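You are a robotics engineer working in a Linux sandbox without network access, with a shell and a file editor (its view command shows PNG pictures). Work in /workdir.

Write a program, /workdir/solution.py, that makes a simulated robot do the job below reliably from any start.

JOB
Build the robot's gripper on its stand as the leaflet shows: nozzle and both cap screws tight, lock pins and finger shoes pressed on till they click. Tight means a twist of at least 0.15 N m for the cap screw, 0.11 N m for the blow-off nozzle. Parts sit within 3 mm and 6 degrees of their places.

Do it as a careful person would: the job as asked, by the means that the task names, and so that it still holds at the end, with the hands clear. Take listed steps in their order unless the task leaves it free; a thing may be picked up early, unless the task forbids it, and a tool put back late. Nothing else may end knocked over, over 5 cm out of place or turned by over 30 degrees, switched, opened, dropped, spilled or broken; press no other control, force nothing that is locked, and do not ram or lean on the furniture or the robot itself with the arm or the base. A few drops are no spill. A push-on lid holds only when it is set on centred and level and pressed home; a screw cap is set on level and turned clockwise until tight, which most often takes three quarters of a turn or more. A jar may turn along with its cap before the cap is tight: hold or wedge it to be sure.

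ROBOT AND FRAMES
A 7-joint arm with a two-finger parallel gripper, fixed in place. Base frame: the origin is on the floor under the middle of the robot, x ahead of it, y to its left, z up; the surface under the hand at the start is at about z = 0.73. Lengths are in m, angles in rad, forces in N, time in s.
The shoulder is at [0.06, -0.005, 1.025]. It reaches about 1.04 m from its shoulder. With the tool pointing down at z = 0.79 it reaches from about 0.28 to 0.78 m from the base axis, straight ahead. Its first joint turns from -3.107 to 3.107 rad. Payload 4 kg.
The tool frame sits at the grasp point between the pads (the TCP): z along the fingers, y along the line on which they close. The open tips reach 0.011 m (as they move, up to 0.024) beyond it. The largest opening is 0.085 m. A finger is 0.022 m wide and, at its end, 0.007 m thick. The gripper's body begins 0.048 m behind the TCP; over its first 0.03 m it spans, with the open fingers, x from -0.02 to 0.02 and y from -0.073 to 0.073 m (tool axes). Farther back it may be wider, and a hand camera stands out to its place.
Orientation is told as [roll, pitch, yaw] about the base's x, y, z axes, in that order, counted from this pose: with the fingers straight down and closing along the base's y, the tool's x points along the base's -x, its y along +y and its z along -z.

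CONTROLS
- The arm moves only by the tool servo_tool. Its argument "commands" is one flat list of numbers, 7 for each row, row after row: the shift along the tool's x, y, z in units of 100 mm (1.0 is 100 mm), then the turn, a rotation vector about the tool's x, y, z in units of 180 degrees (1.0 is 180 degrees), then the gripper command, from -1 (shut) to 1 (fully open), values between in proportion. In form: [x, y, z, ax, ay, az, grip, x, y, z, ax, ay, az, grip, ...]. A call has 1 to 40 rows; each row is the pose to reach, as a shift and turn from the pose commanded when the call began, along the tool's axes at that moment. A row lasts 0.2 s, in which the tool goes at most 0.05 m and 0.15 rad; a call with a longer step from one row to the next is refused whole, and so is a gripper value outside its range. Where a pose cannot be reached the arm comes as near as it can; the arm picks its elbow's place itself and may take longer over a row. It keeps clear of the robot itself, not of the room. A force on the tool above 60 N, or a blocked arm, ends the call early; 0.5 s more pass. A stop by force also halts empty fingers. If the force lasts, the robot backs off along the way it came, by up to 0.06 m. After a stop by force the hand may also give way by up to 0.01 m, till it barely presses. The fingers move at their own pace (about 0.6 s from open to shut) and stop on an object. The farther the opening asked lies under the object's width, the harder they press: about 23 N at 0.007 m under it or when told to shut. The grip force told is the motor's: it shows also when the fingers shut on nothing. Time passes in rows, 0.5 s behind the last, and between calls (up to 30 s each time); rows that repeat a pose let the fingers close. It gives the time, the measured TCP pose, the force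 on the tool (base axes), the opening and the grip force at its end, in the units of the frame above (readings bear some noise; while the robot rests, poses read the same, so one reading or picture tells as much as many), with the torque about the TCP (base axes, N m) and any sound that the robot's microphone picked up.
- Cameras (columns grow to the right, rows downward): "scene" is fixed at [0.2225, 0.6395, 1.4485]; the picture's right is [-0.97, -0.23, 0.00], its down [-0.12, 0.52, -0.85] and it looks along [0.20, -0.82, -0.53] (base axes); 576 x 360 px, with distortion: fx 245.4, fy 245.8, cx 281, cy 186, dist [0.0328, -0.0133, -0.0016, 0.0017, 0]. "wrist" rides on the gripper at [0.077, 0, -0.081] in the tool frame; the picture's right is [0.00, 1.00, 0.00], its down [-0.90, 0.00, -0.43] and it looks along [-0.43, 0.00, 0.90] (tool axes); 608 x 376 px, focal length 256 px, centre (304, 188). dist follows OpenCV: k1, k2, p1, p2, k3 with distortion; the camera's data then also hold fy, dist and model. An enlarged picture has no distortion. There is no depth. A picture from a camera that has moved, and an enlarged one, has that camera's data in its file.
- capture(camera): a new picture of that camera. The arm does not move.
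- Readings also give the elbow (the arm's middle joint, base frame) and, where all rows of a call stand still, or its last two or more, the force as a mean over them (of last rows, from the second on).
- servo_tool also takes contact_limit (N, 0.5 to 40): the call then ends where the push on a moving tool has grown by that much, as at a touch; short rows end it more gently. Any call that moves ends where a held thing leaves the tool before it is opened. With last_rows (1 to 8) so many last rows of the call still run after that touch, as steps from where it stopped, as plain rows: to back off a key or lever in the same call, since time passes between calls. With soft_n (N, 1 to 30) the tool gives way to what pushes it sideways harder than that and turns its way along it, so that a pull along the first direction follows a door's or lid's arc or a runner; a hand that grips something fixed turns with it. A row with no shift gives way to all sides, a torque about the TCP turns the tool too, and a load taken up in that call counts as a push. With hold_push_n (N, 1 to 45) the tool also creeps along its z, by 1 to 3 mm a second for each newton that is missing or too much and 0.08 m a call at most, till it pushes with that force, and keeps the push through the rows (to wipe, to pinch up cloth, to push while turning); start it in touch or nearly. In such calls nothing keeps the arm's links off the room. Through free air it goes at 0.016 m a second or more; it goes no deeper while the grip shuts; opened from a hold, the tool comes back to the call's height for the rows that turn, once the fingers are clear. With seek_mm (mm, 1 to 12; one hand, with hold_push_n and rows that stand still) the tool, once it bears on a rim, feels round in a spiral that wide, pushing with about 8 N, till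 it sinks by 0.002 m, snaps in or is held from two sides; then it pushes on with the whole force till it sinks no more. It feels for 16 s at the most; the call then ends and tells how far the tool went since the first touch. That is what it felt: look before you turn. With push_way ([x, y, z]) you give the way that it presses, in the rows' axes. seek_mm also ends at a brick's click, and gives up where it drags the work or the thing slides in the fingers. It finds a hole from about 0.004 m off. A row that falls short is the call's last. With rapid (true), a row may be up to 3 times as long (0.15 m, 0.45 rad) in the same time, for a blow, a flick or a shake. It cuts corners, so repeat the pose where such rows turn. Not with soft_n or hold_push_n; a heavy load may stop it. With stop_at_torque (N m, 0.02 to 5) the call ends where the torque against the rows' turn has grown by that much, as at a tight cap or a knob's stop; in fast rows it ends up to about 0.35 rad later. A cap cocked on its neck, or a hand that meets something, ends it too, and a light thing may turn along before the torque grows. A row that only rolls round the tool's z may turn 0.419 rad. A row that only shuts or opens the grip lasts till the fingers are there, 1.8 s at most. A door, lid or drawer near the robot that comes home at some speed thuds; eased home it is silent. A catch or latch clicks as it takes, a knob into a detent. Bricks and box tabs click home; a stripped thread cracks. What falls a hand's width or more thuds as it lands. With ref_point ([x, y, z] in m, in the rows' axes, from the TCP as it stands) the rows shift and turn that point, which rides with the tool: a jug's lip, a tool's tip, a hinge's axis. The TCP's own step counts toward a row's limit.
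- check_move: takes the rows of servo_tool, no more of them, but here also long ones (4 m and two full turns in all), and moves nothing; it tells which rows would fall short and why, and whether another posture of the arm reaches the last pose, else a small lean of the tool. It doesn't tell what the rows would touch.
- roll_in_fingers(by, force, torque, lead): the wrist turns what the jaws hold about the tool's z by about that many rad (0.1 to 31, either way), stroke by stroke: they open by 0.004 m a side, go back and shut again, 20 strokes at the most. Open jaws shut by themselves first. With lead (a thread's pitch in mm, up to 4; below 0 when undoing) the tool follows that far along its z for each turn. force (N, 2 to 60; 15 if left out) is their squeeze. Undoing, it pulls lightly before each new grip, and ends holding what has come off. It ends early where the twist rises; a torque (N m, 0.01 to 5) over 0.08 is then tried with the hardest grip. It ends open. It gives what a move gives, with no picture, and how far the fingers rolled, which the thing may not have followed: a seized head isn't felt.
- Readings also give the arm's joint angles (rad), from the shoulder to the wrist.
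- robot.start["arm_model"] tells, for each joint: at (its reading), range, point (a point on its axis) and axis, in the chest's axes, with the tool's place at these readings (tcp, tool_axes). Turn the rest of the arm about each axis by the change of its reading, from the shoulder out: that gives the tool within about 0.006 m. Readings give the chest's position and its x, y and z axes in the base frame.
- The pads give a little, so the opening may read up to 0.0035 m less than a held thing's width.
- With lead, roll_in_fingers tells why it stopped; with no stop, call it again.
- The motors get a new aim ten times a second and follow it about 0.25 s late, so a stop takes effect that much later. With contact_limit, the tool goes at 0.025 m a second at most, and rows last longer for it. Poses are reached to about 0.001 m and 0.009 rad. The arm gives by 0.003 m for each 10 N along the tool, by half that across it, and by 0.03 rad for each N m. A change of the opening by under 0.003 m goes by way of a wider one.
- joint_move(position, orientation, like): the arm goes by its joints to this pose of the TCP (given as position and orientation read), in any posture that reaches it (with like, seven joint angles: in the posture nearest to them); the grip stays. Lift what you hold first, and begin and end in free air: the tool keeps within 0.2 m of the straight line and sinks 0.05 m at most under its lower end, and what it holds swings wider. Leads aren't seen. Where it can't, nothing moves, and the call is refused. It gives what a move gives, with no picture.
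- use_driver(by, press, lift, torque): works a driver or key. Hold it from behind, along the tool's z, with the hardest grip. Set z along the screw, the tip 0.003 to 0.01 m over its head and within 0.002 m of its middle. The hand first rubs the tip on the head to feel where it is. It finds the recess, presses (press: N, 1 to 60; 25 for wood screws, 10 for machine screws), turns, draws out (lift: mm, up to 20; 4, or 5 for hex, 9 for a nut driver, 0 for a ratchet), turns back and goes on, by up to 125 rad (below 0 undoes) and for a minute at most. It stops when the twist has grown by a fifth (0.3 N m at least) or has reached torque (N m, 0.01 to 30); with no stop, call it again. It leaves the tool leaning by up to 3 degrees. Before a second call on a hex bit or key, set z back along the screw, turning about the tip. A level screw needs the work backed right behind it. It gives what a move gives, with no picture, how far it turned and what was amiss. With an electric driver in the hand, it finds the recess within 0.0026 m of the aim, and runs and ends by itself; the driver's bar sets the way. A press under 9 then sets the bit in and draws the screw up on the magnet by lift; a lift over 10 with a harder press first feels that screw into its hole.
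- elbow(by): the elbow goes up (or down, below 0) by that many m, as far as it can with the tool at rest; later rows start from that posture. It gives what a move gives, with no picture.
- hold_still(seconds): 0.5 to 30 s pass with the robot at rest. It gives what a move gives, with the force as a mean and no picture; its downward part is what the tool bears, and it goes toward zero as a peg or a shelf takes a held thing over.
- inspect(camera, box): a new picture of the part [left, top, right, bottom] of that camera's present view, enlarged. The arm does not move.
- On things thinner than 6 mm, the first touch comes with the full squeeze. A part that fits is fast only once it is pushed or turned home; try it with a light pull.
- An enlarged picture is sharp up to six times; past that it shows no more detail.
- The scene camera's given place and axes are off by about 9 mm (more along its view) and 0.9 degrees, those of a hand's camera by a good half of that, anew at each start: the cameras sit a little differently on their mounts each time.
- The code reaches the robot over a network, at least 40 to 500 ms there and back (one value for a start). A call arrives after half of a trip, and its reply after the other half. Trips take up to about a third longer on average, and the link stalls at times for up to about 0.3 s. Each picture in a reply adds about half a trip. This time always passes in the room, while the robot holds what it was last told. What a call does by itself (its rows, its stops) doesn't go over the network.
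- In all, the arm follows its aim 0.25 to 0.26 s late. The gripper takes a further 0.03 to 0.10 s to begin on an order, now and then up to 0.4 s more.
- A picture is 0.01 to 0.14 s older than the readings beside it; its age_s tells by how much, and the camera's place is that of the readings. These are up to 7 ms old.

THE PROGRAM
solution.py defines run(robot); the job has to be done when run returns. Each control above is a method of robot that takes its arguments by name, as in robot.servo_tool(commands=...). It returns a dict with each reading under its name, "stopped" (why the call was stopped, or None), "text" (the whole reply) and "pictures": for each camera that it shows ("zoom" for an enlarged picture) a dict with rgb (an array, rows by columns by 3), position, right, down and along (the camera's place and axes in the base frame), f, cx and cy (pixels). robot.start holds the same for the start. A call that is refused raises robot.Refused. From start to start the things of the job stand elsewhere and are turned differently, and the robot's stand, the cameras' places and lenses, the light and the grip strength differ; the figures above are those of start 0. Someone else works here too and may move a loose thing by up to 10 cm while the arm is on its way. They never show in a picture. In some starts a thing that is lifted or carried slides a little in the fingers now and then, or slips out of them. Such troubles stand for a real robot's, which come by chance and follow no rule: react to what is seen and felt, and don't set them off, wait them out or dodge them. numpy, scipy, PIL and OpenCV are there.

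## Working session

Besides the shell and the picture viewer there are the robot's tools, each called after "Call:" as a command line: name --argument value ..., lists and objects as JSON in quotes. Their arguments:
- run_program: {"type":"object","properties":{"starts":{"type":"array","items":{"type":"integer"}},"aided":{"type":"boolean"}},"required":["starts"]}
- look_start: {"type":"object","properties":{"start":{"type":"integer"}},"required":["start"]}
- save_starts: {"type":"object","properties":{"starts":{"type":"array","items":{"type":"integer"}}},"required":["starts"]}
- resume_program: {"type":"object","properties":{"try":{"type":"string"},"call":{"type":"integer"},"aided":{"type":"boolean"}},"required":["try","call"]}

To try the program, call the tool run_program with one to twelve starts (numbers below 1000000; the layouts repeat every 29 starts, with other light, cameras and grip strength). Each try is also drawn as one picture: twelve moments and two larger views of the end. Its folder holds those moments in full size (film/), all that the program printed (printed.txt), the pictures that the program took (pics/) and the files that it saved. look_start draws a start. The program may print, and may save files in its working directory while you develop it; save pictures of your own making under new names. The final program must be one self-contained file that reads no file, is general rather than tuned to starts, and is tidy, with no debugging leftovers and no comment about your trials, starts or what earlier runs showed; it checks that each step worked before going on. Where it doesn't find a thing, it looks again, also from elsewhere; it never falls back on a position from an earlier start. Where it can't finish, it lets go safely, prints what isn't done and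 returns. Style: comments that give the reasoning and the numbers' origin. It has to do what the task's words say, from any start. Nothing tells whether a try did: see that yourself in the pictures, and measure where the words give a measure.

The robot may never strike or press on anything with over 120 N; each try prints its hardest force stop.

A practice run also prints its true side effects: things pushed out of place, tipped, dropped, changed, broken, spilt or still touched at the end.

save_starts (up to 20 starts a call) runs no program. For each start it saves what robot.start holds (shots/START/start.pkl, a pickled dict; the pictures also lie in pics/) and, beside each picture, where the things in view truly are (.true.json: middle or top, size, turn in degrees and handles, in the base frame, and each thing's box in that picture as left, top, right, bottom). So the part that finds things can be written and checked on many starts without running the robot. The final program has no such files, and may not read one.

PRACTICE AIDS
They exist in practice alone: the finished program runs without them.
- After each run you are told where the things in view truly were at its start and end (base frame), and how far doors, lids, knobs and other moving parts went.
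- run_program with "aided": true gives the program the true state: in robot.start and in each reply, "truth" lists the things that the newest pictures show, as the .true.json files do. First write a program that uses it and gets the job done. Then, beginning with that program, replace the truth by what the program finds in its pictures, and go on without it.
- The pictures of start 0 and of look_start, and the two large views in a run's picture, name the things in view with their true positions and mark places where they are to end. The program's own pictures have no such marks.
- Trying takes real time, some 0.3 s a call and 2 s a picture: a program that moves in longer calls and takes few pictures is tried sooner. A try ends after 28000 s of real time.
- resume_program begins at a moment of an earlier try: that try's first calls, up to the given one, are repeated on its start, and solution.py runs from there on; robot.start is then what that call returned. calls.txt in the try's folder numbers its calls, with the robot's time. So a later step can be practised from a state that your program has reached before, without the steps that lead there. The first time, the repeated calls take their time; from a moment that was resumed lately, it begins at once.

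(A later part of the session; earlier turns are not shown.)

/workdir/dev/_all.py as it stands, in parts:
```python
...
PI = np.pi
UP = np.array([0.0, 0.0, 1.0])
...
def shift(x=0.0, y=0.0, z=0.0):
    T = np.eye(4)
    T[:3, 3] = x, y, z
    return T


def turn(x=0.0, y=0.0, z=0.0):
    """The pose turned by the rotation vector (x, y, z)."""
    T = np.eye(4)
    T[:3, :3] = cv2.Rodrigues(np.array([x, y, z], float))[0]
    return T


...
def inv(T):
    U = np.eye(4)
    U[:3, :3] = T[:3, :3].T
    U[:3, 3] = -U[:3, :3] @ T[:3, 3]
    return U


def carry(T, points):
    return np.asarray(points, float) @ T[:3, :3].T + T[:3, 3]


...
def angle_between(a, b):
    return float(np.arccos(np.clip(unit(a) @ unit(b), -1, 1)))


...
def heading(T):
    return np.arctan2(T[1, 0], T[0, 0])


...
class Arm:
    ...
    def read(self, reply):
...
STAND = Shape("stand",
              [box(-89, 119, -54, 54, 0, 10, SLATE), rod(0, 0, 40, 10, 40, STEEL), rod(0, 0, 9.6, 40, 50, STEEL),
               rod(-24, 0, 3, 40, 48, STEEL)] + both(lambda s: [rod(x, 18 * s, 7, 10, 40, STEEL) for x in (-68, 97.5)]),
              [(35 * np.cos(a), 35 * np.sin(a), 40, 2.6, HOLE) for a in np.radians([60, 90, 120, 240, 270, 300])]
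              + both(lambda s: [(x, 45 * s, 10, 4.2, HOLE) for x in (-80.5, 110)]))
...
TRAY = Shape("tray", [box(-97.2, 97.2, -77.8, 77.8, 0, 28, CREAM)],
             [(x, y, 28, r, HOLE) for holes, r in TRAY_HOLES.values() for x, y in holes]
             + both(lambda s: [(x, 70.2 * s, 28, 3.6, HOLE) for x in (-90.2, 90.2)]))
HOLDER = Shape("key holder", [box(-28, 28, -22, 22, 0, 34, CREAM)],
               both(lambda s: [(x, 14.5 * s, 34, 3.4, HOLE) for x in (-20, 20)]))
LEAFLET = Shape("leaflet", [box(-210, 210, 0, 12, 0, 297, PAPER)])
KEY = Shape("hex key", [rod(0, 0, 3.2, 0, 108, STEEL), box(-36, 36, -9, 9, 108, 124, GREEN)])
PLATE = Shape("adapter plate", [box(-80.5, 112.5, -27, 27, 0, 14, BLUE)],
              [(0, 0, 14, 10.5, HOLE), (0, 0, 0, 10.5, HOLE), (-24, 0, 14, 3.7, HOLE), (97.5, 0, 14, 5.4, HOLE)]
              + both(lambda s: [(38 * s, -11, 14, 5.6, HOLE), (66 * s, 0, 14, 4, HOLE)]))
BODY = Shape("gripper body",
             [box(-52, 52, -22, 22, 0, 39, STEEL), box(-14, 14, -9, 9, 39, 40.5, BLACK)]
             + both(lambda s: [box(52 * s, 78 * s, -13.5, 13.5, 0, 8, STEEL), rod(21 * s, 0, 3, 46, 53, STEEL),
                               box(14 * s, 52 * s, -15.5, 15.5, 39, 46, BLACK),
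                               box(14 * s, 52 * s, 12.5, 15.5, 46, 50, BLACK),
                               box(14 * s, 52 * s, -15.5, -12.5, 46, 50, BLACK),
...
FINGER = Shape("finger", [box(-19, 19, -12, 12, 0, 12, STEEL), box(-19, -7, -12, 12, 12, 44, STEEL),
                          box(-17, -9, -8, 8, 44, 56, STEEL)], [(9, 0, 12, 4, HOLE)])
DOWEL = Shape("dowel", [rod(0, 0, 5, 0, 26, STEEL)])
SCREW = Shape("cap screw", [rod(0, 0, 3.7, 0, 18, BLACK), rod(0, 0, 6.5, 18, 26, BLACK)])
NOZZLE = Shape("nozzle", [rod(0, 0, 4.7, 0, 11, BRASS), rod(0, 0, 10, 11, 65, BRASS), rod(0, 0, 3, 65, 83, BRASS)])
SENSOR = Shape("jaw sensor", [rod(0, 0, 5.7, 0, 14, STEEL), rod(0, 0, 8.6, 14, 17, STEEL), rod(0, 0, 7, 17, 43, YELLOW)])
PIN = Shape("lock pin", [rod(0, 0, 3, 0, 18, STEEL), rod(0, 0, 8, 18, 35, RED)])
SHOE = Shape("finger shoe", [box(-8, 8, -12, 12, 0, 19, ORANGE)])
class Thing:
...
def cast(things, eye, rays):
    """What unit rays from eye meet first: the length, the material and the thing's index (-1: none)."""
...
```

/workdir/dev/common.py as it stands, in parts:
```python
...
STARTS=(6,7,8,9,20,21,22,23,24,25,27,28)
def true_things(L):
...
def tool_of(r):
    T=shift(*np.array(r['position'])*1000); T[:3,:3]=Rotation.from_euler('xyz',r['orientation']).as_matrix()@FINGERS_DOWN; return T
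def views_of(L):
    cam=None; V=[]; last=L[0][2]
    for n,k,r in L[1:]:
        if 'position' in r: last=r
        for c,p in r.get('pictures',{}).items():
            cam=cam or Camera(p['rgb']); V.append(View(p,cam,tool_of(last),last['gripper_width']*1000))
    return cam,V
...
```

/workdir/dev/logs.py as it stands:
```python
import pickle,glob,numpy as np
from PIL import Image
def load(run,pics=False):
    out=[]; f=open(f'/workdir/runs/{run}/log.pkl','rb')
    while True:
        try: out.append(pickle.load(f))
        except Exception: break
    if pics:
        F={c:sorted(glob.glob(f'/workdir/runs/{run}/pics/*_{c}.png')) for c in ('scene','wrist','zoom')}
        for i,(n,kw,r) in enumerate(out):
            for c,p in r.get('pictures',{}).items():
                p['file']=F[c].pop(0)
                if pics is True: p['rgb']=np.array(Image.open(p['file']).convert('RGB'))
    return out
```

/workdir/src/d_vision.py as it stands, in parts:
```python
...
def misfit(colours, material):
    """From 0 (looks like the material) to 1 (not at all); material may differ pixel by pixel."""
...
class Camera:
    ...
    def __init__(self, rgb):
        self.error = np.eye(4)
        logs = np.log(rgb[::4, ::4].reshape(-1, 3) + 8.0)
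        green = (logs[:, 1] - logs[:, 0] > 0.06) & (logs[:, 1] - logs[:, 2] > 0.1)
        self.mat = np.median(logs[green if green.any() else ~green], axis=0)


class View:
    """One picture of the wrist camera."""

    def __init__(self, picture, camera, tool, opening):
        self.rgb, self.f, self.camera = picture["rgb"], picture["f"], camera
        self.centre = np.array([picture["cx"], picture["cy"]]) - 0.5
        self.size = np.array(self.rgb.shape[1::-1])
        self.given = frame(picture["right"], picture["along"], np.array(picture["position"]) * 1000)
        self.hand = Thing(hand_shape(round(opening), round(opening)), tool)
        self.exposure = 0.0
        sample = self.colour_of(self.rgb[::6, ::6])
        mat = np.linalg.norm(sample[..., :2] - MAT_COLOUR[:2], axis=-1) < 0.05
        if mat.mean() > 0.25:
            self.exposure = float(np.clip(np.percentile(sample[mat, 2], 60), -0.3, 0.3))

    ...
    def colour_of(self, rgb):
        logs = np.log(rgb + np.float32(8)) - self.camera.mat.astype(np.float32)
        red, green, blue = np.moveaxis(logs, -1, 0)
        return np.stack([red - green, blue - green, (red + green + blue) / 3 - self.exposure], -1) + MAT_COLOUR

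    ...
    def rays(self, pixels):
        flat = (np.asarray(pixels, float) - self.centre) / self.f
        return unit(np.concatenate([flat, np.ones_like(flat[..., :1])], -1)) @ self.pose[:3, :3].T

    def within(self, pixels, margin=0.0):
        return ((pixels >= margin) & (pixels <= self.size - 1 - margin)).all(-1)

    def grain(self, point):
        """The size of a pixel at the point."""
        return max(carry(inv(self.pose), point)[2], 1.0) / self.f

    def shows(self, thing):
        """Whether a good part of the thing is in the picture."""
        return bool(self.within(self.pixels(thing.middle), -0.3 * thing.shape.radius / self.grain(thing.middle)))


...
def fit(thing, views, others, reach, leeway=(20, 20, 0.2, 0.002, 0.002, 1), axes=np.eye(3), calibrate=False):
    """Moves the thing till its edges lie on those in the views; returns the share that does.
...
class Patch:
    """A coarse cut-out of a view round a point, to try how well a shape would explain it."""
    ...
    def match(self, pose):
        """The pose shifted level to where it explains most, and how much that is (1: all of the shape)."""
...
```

```bash
cd /workdir; python3 - <<'E'
p='src/d_vision.py'; s=open(p).read()
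s=s.replace("def __init__(self, picture, camera, tool, opening):","def __init__(self, picture, camera, opening):")
s=s.replace("round(opening)), tool)","round(opening)), self.given @ inv(camera.MOUNT))")
s+='''def explains(thing, views, others):
    """How much better the views are understood with the thing than without: 1 is as much as can be."""
    gain = area = 0.0
    for view in views:
        _, score, pixels = Patch(view, thing.middle, thing.shape, others).match(thing.pose)
        gain, area = gain + score, area + pixels
    return gain / max(area, 20)


def belief(thing, views, others, reach, **options):
    """Fits the thing and tells how surely it is there, by its edges and by its colours."""
    edges = fit(thing, views, others, reach, **options)
    return edges * float(np.clip(explains(thing, [v for v in views if v.shows(thing)], others) / 0.4, 0, 1))


def blobs(view, material, things, smallest, largest):
    """Rays to the middles of the stains of a material that the things do not account for."""
    rgb = cv2.resize(view.rgb, None, fx=0.5, fy=0.5, interpolation=cv2.INTER_AREA)
    colours = view.colour_of(rgb)
    wrong = misfit(colours, material)
    rows, columns = np.nonzero(wrong < 0.5)
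    expected = cast([view.hand, *things], view.pose[:3, 3], view.rays(2 * np.c_[columns, rows] + 0.5))[1]
    better = misfit(colours[rows, columns], np.minimum(expected, GREEN)) - wrong[rows, columns] > 0.35
    mask = np.zeros(wrong.shape, np.uint8)
    mask[rows, columns] = better & (expected != HAND) & (expected != PAPER)
    mask = cv2.morphologyEx(mask, cv2.MORPH_OPEN, np.ones((2, 2), np.uint8))
    _, _, stats, centres = cv2.connectedComponentsWithStats(cv2.dilate(mask, np.ones((3, 3), np.uint8)))
    found = []
    for (left, top, width, height, area), centre in zip(stats[1:], centres[1:]):
        ray = view.rays(2 * centre + 0.5)
        if ray[2] < -0.4:
            area = area * (2 * view.grain(view.pose[:3, 3] + ray * (BENCH - view.pose[2, 3]) / ray[2])) ** 2
            cut = min(left, top) == 0 or left + width == mask.shape[1] or top + height == mask.shape[0]
            if smallest < area < largest:
                found.append((ray, area, cut))
    return found


BENCH = 730.0
LYING, UPSIDE_DOWN = turn(y=PI / 2), turn(x=PI)
# Per shape: the material that gives it away, the middle and area of that material's stain, and
# the ways in which it can lie besides standing.
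SIGNS = {
    STAND: (BRIGHT, (0, 0, 40), 5000, []),
    TRAY: (CREAM, (0, 0, 28), 28000, []),
    KEY: (GREEN, (0, 0, 118), 1500, []),
    PLATE: (BLUE, (16, 0, 10), 10000, [UPSIDE_DOWN]),
    BODY: (BLACK, (0, -10, 35), 2500, [turn(x=-PI / 2)]),
    FINGER: (BRIGHT, (0, 0, 20), 600, [turn(x=PI / 2), turn(x=-PI / 2), turn(y=-PI / 2), turn(y=2.1)]),
    NOZZLE: (BRASS, (0, 0, 45), 600, [LYING]),
    SHOE: (ORANGE, (0, 0, 10), 450, [UPSIDE_DOWN, LYING, turn(x=PI / 2)]),
    SENSOR: (YELLOW, (0, 0, 32), 250, [turn(y=1.62), UPSIDE_DOWN]),
    PIN: (RED, (0, 0, 27), 270, [LYING, UPSIDE_DOWN]),
    SCREW: (BLACK, (0, 0, 20), 150, [turn(y=1.39), UPSIDE_DOWN]),
    DOWEL: (BRIGHT, (0, 0, 26), 100, [LYING])}


def guesses(shape, view, ray, things):
    """Poses that would put a stain of the shape on this ray, the likeliest first."""
    _, stain, _, rests = SIGNS[shape]
    eye = view.pose[:3, 3]
    floors = [t for t in things if t.shape in (STAND, TRAY, PLATE)]
    ranked = []
    for rest in [np.eye(4), *rests]:
        rest = shift(z=-carry(rest, shape.skin)[:, 2].min()) @ rest
        lowered = eye - carry(rest, stain)[2] * UP
        length = min(cast(floors, lowered, ray[None])[0][0], (BENCH - lowered[2]) / ray[2])
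        point = eye + ray * length
        point[2] += (carry(rest, shape.middle) - carry(rest, stain))[2]
        point = eye + ray * (point[2] - eye[2]) / ray[2]
        patch = Patch(view, point, shape, things, span=max(8, 0.6 * shape.radius))
        alike = shape.spins and abs(rest[2, 2]) > 0.9
        matches = []
        for yaw in [0] if alike else np.arange(0, 2 * PI, PI / 12):
            pose = turn(z=yaw) @ rest
            pose, score, _ = patch.match(shift(*point - carry(pose, shape.middle)) @ pose)
            matches.append((score, pose))
        ranked += sorted(matches, key=lambda match: -match[0])[:3]
    ranked.sort(key=lambda match: -match[0])
    return [pose for score, pose in ranked[:4] if score > 0.6 * ranked[0][0] > 0]


def best_views(thing, views, count=4):
    return sorted((v for v in views if v.within(v.pixels(thing.middle), 8)), key=lambda v: v.grain(thing.middle))[:count]


def search(shape, views, things, wanted):
    """Things of this shape that the views show besides the known ones, each with the belief in it."""
    material, _, area, _ = SIGNS[shape]
    seeds = [(cut, -min(size, area) * ray[2] ** 2, view, ray) for view in views
             for ray, size, cut in blobs(view, material, things, area / 5, area * 5)]
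    found = []
    for _, _, view, ray in sorted(seeds, key=lambda seed: seed[:2])[:40]:
        sure = [thing for thing, score in found if score > SURE]
        if len(sure) >= wanted:
            break
        eye = view.pose[:3, 3]
        if any(np.linalg.norm(np.cross(t.middle - eye, ray)) < 0.8 * shape.radius for t in sure):
            continue
        for pose in guesses(shape, view, ray, things + sure):
            thing = Thing(shape, pose)
            score = belief(thing, best_views(thing, views), things + sure, 3 + shape.radius / 8,
                           leeway=(20, 20, 4, 0.002, 0.002, 1))
            rivals = [f for f in found if np.linalg.norm(f[0].middle - thing.middle) < 0.9 * shape.radius]
            if all(score > rival[1] for rival in rivals):
                found = [f for f in found if f not in rivals] + [(thing, score)]
    return sorted(found, key=lambda f: -f[1])


SURE = 0.55


'''
open(p,'w').write(s)
p='dev/common.py'; s=open(p).read()
s=s.replace("View(p,cam,tool_of(last),","View(p,cam,"); open(p,'w').write(s)
E
cat > dev/v3.py <<'E'
from common import *
import time,pickle
CAL=pickle.load(open('/workdir/dev/cal.pkl','rb'))
for s in [int(a) for a in sys.argv[1:]] or STARTS:
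    L=load(f'016_start{s}',True); TH=true_things(L); cam,V=views_of(L); t0=time.time()
    f=search(STAND,V[:1],[],1); print(s,'stand',[(round(b,2),(inv(TH[0].pose)@t.pose)[:3,3].round(),round(heading(inv(TH[0].pose)@t.pose),2)) for t,b in f[:2]],round(time.time()-t0,1))
    cam.error=CAL[s]; K=[t for t in TH if t.shape in (STAND,HOLDER,LEAFLET)]; fit(K[0],V[1:7],[],4); fit(K[1],V[1:],[],4)
    for shape,n in ((TRAY,1),(KEY,1),(PLATE,1),(BODY,1),(NOZZLE,1),(SHOE,2),(SENSOR,2),(PIN,2),(FINGER,2),(SCREW,2),(DOWEL,2)):
        t0=time.time(); f=search(shape,V,K,n); o=''
        for i,(t,b) in enumerate(f[:n+1]):
            g=min((g for g in TH if g.shape is shape),key=lambda g:np.linalg.norm(g.centre-t.middle)); d=t.middle-g.centre
            tl=np.degrees(angle_between(t.pose[:3,2],UP)); dy=0 if shape.spins else np.degrees(heading(inv(g.pose)@t.pose)); dy=(dy+90)%180-90 if shape in (SHOE,KEY) else dy
            bad=np.linalg.norm(d)>4 or abs(tl-g.tilt)>12 or abs(dy)>5
            if i<n and not bad: o+=f' {b:.2f}'
            elif i<n or b>0.15: o+=f" [{'WRONG' if i<n else 'extra'} {b:.2f} {d.round()} tilt {tl:.0f}/{g.tilt} dy {dy:.0f}]"
        K+=[t for t,b in f[:n] if b>0.3]; print(f"   {shape.name.split()[-1]}{o}{' MISSING' if len(f)<n else ''} ({time.time()-t0:.0f}s)",end='')
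    print(flush=True)
E
export OMP_NUM_THREADS=1 OPENBLAS_NUM_THREADS=1; time (python3 dev/v3.py 6 7 8 9 20 21 > /tmp/a.txt 2>&1 & sleep 1; python3 dev/v3.py 22 23 24 25 27 28 > /tmp/b.txt 2>&1; wait); cat /tmp/a.txt /tmp/b.txt
```

```text
6 stand [(0.82, array([ 2., -3., -2.]), np.float64(0.0))] 0.6
   tray 0.73 (2s)   key 0.80 (1s)   plate [WRONG 0.89 [-1.  2.  1.] tilt 180/0 dy -0] (2s)   body 0.73 (2s)   nozzle 0.89 (1s)   shoe 0.92 0.83 (3s)   sensor [WRONG 0.83 [-1.  1.  4.] tilt 0/0 dy 0] [WRONG 0.69 [-1.  1.  4.] tilt 0/0 dy 0] (1s)   pin 0.88 0.83 (2s)   finger 0.85 0.84 (4s)   screw 0.74 0.71 [extra 0.18 [ 260. -476.  -14.] tilt 80/0 dy 0] (4s)   dowel [WRONG 0.14 [ 347. -424.   -7.] tilt 90/0 dy 0] 0.02 (9s)
7 stand [(0.78, array([ 2., -3., -5.]), np.float64(0.01))] 0.6
   tray 0.66 (3s)   key 0.79 (1s)   plate [WRONG 0.78 [-1.  1.  2.] tilt 180/0 dy -0] (2s)   body 0.64 (2s)   nozzle 0.88 (1s)   shoe 0.88 0.83 (3s)   sensor 0.78 0.44 [extra 0.37 [ 423. -466.    3.] tilt 0/93 dy 0] (14s)   pin 0.87 0.56 (2s)   finger 0.83 0.64 (4s)   screw 0.84 [WRONG 0.29 [ 328. -592.  -17.] tilt 80/0 dy 0] [extra 0.22 [-1.  0. -2.] tilt 80/79 dy 0] (22s)   dowel [WRONG 0.23 [-91. -17. -17.] tilt 90/0 dy 0] 0.10 (17s)
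8 stand [(0.79, array([ 1., -3., -4.]), np.float64(-0.01))] 1.3
   tray 0.56 (3s)   key 0.76 (1s)   plate [WRONG 0.84 [-0.  0.  1.] tilt 180/0 dy 0] (2s)   body 0.59 (3s)   nozzle 0.90 (1s)   shoe 0.81 [WRONG 0.78 [1. 1. 0.] tilt 180/0 dy -2] (3s)   sensor 0.78 0.60 (2s)   pin 0.80 0.77 (3s)   finger 0.85 0.77 (4s)   screw 0.74 0.68 (2s)   dowel 0.29 0.22 (14s)
9 stand [(0.81, array([-7., -1.,  3.]), np.float64(-0.0))] 0.6
   tray 0.55 (7s)   key [WRONG 0.83 [ 1.  1. -6.] tilt 0/0 dy -0] (1s)   plate [WRONG 0.66 [0. 1. 1.] tilt 180/0 dy 0] (2s)   body 0.73 (2s)   nozzle 0.87 (1s)   shoe 0.78 [WRONG 0.77 [-0.  1.  0.] tilt 180/0 dy -0] (3s)   sensor 0.74 0.58 (2s)   pin 0.84 0.73 (2s)   finger 0.88 0.83 (4s)   screw 0.71 0.61 (3s)   dowel 0.79 [WRONG 0.12 [ 443. -466.  -22.] tilt 90/0 dy 0] (18s)
20 stand [(0.78, array([-5., -6., -1.]), np.float64(0.0))] 0.7
   tray 0.60 (3s)   key [WRONG 0.83 [-0.  1. -4.] tilt 0/0 dy -0] (1s)   plate [WRONG 0.76 [0. 2. 1.] tilt 180/0 dy -1] (2s)   body 0.63 (2s)   nozzle [WRONG 0.77 [0. 2. 6.] tilt 0/0 dy 0] (1s)   shoe 0.83 0.74 (3s)   sensor 0.68 0.57 (2s)   pin 0.72 0.60 (2s)   finger 0.70 0.61 (5s)   screw 0.65 0.63 (2s)   dowel 0.23 [WRONG 0.14 [-224. -492.  -17.] tilt 90/0 dy 0] (15s)
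21 stand [(0.79, array([-0., -8., -4.]), np.float64(-0.0))] 0.6
   tray 0.57 (2s)   key [WRONG 0.85 [-0. -0. -5.] tilt 0/0 dy -0] (1s)   plate [WRONG 0.87 [-1.  0.  0.] tilt 180/0 dy -0] (2s)   body 0.70 (3s)   nozzle 0.90 (1s)   shoe 0.74 0.73 (3s)   sensor 0.72 0.67 (2s)   pin 0.82 0.68 [extra 0.41 [ 326. -566.   -4.] tilt 90/0 dy 0] (9s)   finger 0.86 0.72 (4s)   screw 0.53 0.48 (29s)   dowel 0.60 0.28 (13s)
22 stand [(0.83, array([-3.,  3.,  1.]), np.float64(0.0))] 0.6
   tray 0.66 (2s)   key 0.78 (1s)   plate [WRONG 0.85 [1. 1. 2.] tilt 180/0 dy 0] (2s)   body 0.71 (2s)   nozzle 0.87 (1s)   shoe 0.90 0.88 (2s)   sensor [WRONG 0.75 [1. 1. 4.] tilt 0/0 dy 0] 0.52 (4s)   pin 0.86 0.71 (2s)   finger 0.90 0.88 (5s)   screw 0.84 0.69 (2s)   dowel 0.43 0.31 (11s)
23 stand [(0.73, array([-13.,  -2.,   7.]), np.float64(-0.01))] 0.6
   tray 0.54 [extra 0.40 [ 361. -315.   -0.] tilt 0/0 dy 90] (10s)   key 0.84 (1s)   plate [WRONG 0.69 [ 0. -1.  3.] tilt 180/0 dy -0] (2s)   body 0.60 (2s)   nozzle [WRONG 0.64 [ 2. -1. 10.] tilt 0/0 dy 0] (1s)   shoe 0.60 [WRONG 0.60 [-0. -1.  1.] tilt 180/0 dy -2] (3s)   sensor [WRONG 0.70 [ 1. -1.  4.] tilt 0/0 dy 0] 0.65 (2s)   pin 0.80 0.63 (3s)   finger 0.87 0.69 (4s)   screw 0.57 [WRONG 0.14 [ 193. -589.   -7.] tilt 80/0 dy 0] (16s)   dowel 0.26 0.20 (15s)
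24 stand [(0.78, array([ 2., -1.,  0.]), np.float64(0.0))] 0.6
   tray 0.54 (7s)   key [WRONG 0.72 [ 0.  1. -5.] tilt 0/0 dy -0] (1s)   plate 0.81 (2s)   body 0.81 (3s)   nozzle 0.73 (1s)   shoe 0.81 0.72 (3s)   sensor 0.68 0.63 (2s)   pin 0.87 0.76 (2s)   finger 0.78 0.72 (5s)   screw 0.71 0.65 (2s)   dowel 0.61 0.42 [extra 0.40 [ 241. -556.   -8.] tilt 90/0 dy 0] (17s)
25 stand [(0.78, array([-4., -1.,  3.]), np.float64(0.0)), (0.0, array([147.,  27.,   0.]), np.float64(-2.62))] 1.0
   tray 0.67 (3s)   key 0.80 (1s)   plate 0.86 (2s)   body 0.81 (2s)   nozzle 0.92 (1s)   shoe [WRONG 0.90 [-1. -1.  1.] tilt 180/0 dy 1] 0.84 (3s)   sensor 0.77 0.69 (2s)   pin 0.85 0.64 (3s)   finger 0.82 0.80 (5s)   screw 0.80 0.70 (2s)   dowel 0.22 [WRONG 0.12 [ 337. -405.   -8.] tilt 90/0 dy 0] (13s)
27 stand [(0.82, array([ 5., -3., -2.]), np.float64(0.0))] 0.6
   tray 0.64 (3s)   key 0.85 (1s)   plate 0.76 (2s)   body 0.63 (3s)   nozzle [WRONG 0.71 [1. 1. 4.] tilt 0/0 dy 0] (1s)   shoe 0.86 0.81 (3s)   sensor 0.69 0.41 (6s)   pin 0.78 0.69 (4s)   finger 0.84 0.74 (4s)   screw 0.81 0.60 (4s)   dowel 0.24 0.23 (14s)
28 stand [(0.84, array([-0., -2., -1.]), np.float64(0.0))] 0.7
   tray 0.67 (3s)   key 0.72 (1s)   plate 0.83 (2s)   body 0.67 (2s)   nozzle 0.94 (1s)   shoe [WRONG 0.90 [-1. -1.  1.] tilt 180/0 dy -1] [WRONG 0.88 [-1. -0.  1.] tilt 180/0 dy 0] (3s)   sensor [WRONG 0.71 [-2. -1.  4.] tilt 0/0 dy 0] 0.69 (1s)   pin 0.74 0.73 (5s)   finger 0.78 0.64 (4s)   screw 0.90 0.61 (4s)   dowel 0.10 [WRONG 0.09 [ 188. -434.  -17.] tilt 90/0 dy 0] (16s)
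real	5m2.116s
user	9m10.740s
sys	0m1.660s
```

```bash
cd /workdir; ls; wc -l src/*.py dev/*.py
```

```text
dev
pics
runs
shots
solution.py
src
start0
     8 src/0_head.py
    62 src/a_geometry.py
   114 src/b_arm.py
   212 src/c_shapes.py
   365 src/d_vision.py
   761 dev/_all.py
    75 dev/base.py
     6 dev/build.py
    30 dev/c1.py
    43 dev/cal0.py
    47 dev/common.py
    14 dev/logs.py
    15 dev/m1.py
    12 dev/m2.py
    13 dev/m3.py
    30 dev/m4.py
    23 dev/meas.py
    17 dev/mont.py
    19 dev/record.py
    11 dev/show.py
    11 dev/stats.py
    42 dev/t_survey.py
    15 dev/tile.py
    12 dev/v1.py
    14 dev/v2.py
    17 dev/v3.py
  1988 total
```

```bash
cd /workdir; cat src/0_head.py src/a_geometry.py src/b_arm.py
```

```text
"""Builds the gripper on its stand as the leaflet shows."""
import functools
import itertools

import cv2
import numpy as np
from scipy.spatial.transform import Rotation

# ---------------------------------------------------------------- geometry
# All lengths are in mm and all poses are 4 x 4 matrices; only Arm and View speak in metres.

PI = np.pi
UP = np.array([0.0, 0.0, 1.0])


def unit(v):
    return v / np.maximum(np.linalg.norm(v, axis=-1, keepdims=True), 1e-9)


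def shift(x=0.0, y=0.0, z=0.0):
    T = np.eye(4)
    T[:3, 3] = x, y, z
    return T


def turn(x=0.0, y=0.0, z=0.0):
    """The pose turned by the rotation vector (x, y, z)."""
    T = np.eye(4)
    T[:3, :3] = cv2.Rodrigues(np.array([x, y, z], float))[0]
    return T


def frame(x, z, origin):
    """The pose with this z axis and with its x axis as near to x as can be."""
    T = shift(*origin)
    T[:3, 2] = unit(np.asarray(z, float))
    T[:3, 1] = unit(np.cross(T[:3, 2], x))
    T[:3, 0] = np.cross(T[:3, 1], T[:3, 2])
    return T


def inv(T):
    U = np.eye(4)
    U[:3, :3] = T[:3, :3].T
    U[:3, 3] = -U[:3, :3] @ T[:3, 3]
    return U


def carry(T, points):
    return np.asarray(points, float) @ T[:3, :3].T + T[:3, 3]


def rotation_vector(T):
    return Rotation.from_matrix(T[:3, :3]).as_rotvec()


def angle_between(a, b):
    return float(np.arccos(np.clip(unit(a) @ unit(b), -1, 1)))


def gap(A, B):
    """Distance and angle from one pose to another."""
    D = inv(A) @ B
    return np.linalg.norm(D[:3, 3]), np.arccos(np.clip((np.trace(D[:3, :3]) - 1) / 2, -1, 1))


def heading(T):
    return np.arctan2(T[1, 0], T[0, 0])


# ---------------------------------------------------------------- the arm

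SHOULDER = np.array([60.0, 0.0, 1025.0])
UPPER_ARM, FOREARM, WRIST_TO_TCP = 421.0, 314.0, 310.0      # between the axes of arm_model
FINGERS_DOWN = np.diag([-1.0, 1.0, -1.0])                   # the tool at orientation [0, 0, 0]
WIDEST = 85.0


class Trouble(Exception):
    """A step did not work; the text says what was seen or felt."""


def joints_for(T):
    """Joint angles for a tool pose with the elbow straight up, or None if there are none.

    The limits are narrower than the joints' own, so that the arm is never stretched,
    never has a straight wrist and has room left for corrections.
    """
    w = T[:3, 3] - WRIST_TO_TCP * T[:3, 2] - SHOULDER
    out = np.hypot(w[0], w[1])
    c = (w @ w - UPPER_ARM ** 2 - FOREARM ** 2) / (2 * UPPER_ARM * FOREARM)
    outward = w[:2] @ unit(T[:2, 3] - SHOULDER[:2])
    if outward < 240 or not np.cos(2.35) < c < np.cos(0.3):
        return None
    q1, q4 = np.arctan2(w[1], w[0]), np.arccos(c)
    q2 = np.arctan2(out, w[2]) - np.arctan2(FOREARM * np.sin(q4), UPPER_ARM + FOREARM * c)
    M = (turn(y=-q2 - q4) @ turn(z=-q1) @ T)[:3, :3] * (-1, -1, 1)
    q5, q6 = -np.arctan2(M[1, 2], M[0, 2]), np.arccos(np.clip(M[2, 2], -1, 1))
    q7 = -np.arctan2(M[2, 1], -M[2, 0])
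    if not 0.25 < q6 < 1.9 or abs(q5) > 2.0 or abs(q7) > 2.75:
        return None
    return np.array([q1, q2, 0.0, q4, q5, q6, q7])


def pose_for(q):
    T = shift(*SHOULDER) @ turn(z=q[0]) @ turn(y=q[1]) @ shift(z=UPPER_ARM) @ turn(y=q[3])
    T = T @ shift(z=FOREARM) @ turn(z=-q[4]) @ turn(y=q[5]) @ turn(z=PI - q[6])
    return T @ shift(z=WRIST_TO_TCP)


def straight(A, B, step=45.0):
    """Poses on the straight line from A (left out) to B, each within a row's limits."""
    D = inv(A) @ B
    v = rotation_vector(D)
    n = max(1, int(np.ceil(max(np.linalg.norm(D[:3, 3]) / step, np.linalg.norm(v) / 0.14))))
    return [A @ shift(*D[:3, 3] * k / n) @ turn(*v * k / n) for k in range(1, n + 1)]


def swing(A, B):
    """Poses from A (left out) to B with all joints turning evenly, so none meets a limit."""
    a, b = joints_for(A), joints_for(B)
    if a is None or b is None:
        return straight(A, B)
    distance, angle = gap(A, B)
    n = max(0, int(distance / 48) - 1, int(angle / 0.145) - 1)
    while True:
        share = np.cumsum([0.5] + [1.0] * n + [0.6, 0.25, 0.05])     # an abrupt stop makes the arm sway
        poses = [pose_for(a + (b - a) * s / share[-1]) for s in share]
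        steps = np.array([gap(P, Q) for P, Q in zip([A] + poses, poses)])
        excess = (steps / (48.0, 0.145)).max()
        if excess <= 1:
            return poses
        n = max(n + 1, int(n * excess))


class Arm:
    """The robot's controls in mm and poses. `pose` is measured, `aim` is commanded."""

    def __init__(self, robot):
        self.robot = robot
        self.read(robot.start)
        self.aim = self.pose
        self.opening = WIDEST

    def read(self, reply):
        self.pose = shift(*np.array(reply["position"]) * 1000)
        self.pose[:3, :3] = Rotation.from_euler("xyz", reply["orientation"]).as_matrix() @ FINGERS_DOWN
        self.joints = np.array(reply["joint angles"])
        self.width = reply["gripper_width"] * 1000
        self.force = np.array(reply["contact_force"])
        self.stopped = reply["stopped"]
        self.text = reply["text"]

    def control(self, name, **arguments):
        """Runs a control that moves the tool in a way of its own."""
        self.read(getattr(self.robot, name)(**arguments))
        self.aim = self.pose

    def follow(self, poses, opening=None, **options):
        """Goes through the poses; tells whether it came to the last one without a stop."""
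        self.opening = self.opening if opening is None else float(np.clip(opening, 0, WIDEST))
        grip = 2 * self.opening / WIDEST - 1
        for first in range(0, len(poses), 40):
            chunk, back = poses[first:first + 40], inv(self.aim)
            rows = [[*(back @ T)[:3, 3] / 100, *rotation_vector(back @ T) / PI, grip] for T in chunk]
            self.read(self.robot.servo_tool(commands=[float(x) for x in np.ravel(rows)], **options))
            distance, angle = gap(self.pose, chunk[-1])
            if self.stopped or distance > 4 or angle > 0.04:
                self.aim = self.pose
                return False
            self.aim = chunk[-1]
        return True

    def move(self, T, opening=None, step=45.0, rest=0, **options):
        return self.follow(straight(self.aim, T, step) + [T] * rest, opening, **options)

    def unfold(self, T):
        """Goes to T by the joints, into the posture that joints_for describes."""
        angles = Rotation.from_matrix(T[:3, :3] @ FINGERS_DOWN).as_euler("xyz")
        self.control("joint_move", position=(T[:3, 3] / 1000).tolist(), orientation=angles.tolist(),
                     like=joints_for(T).tolist())
        self.aim = T
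```

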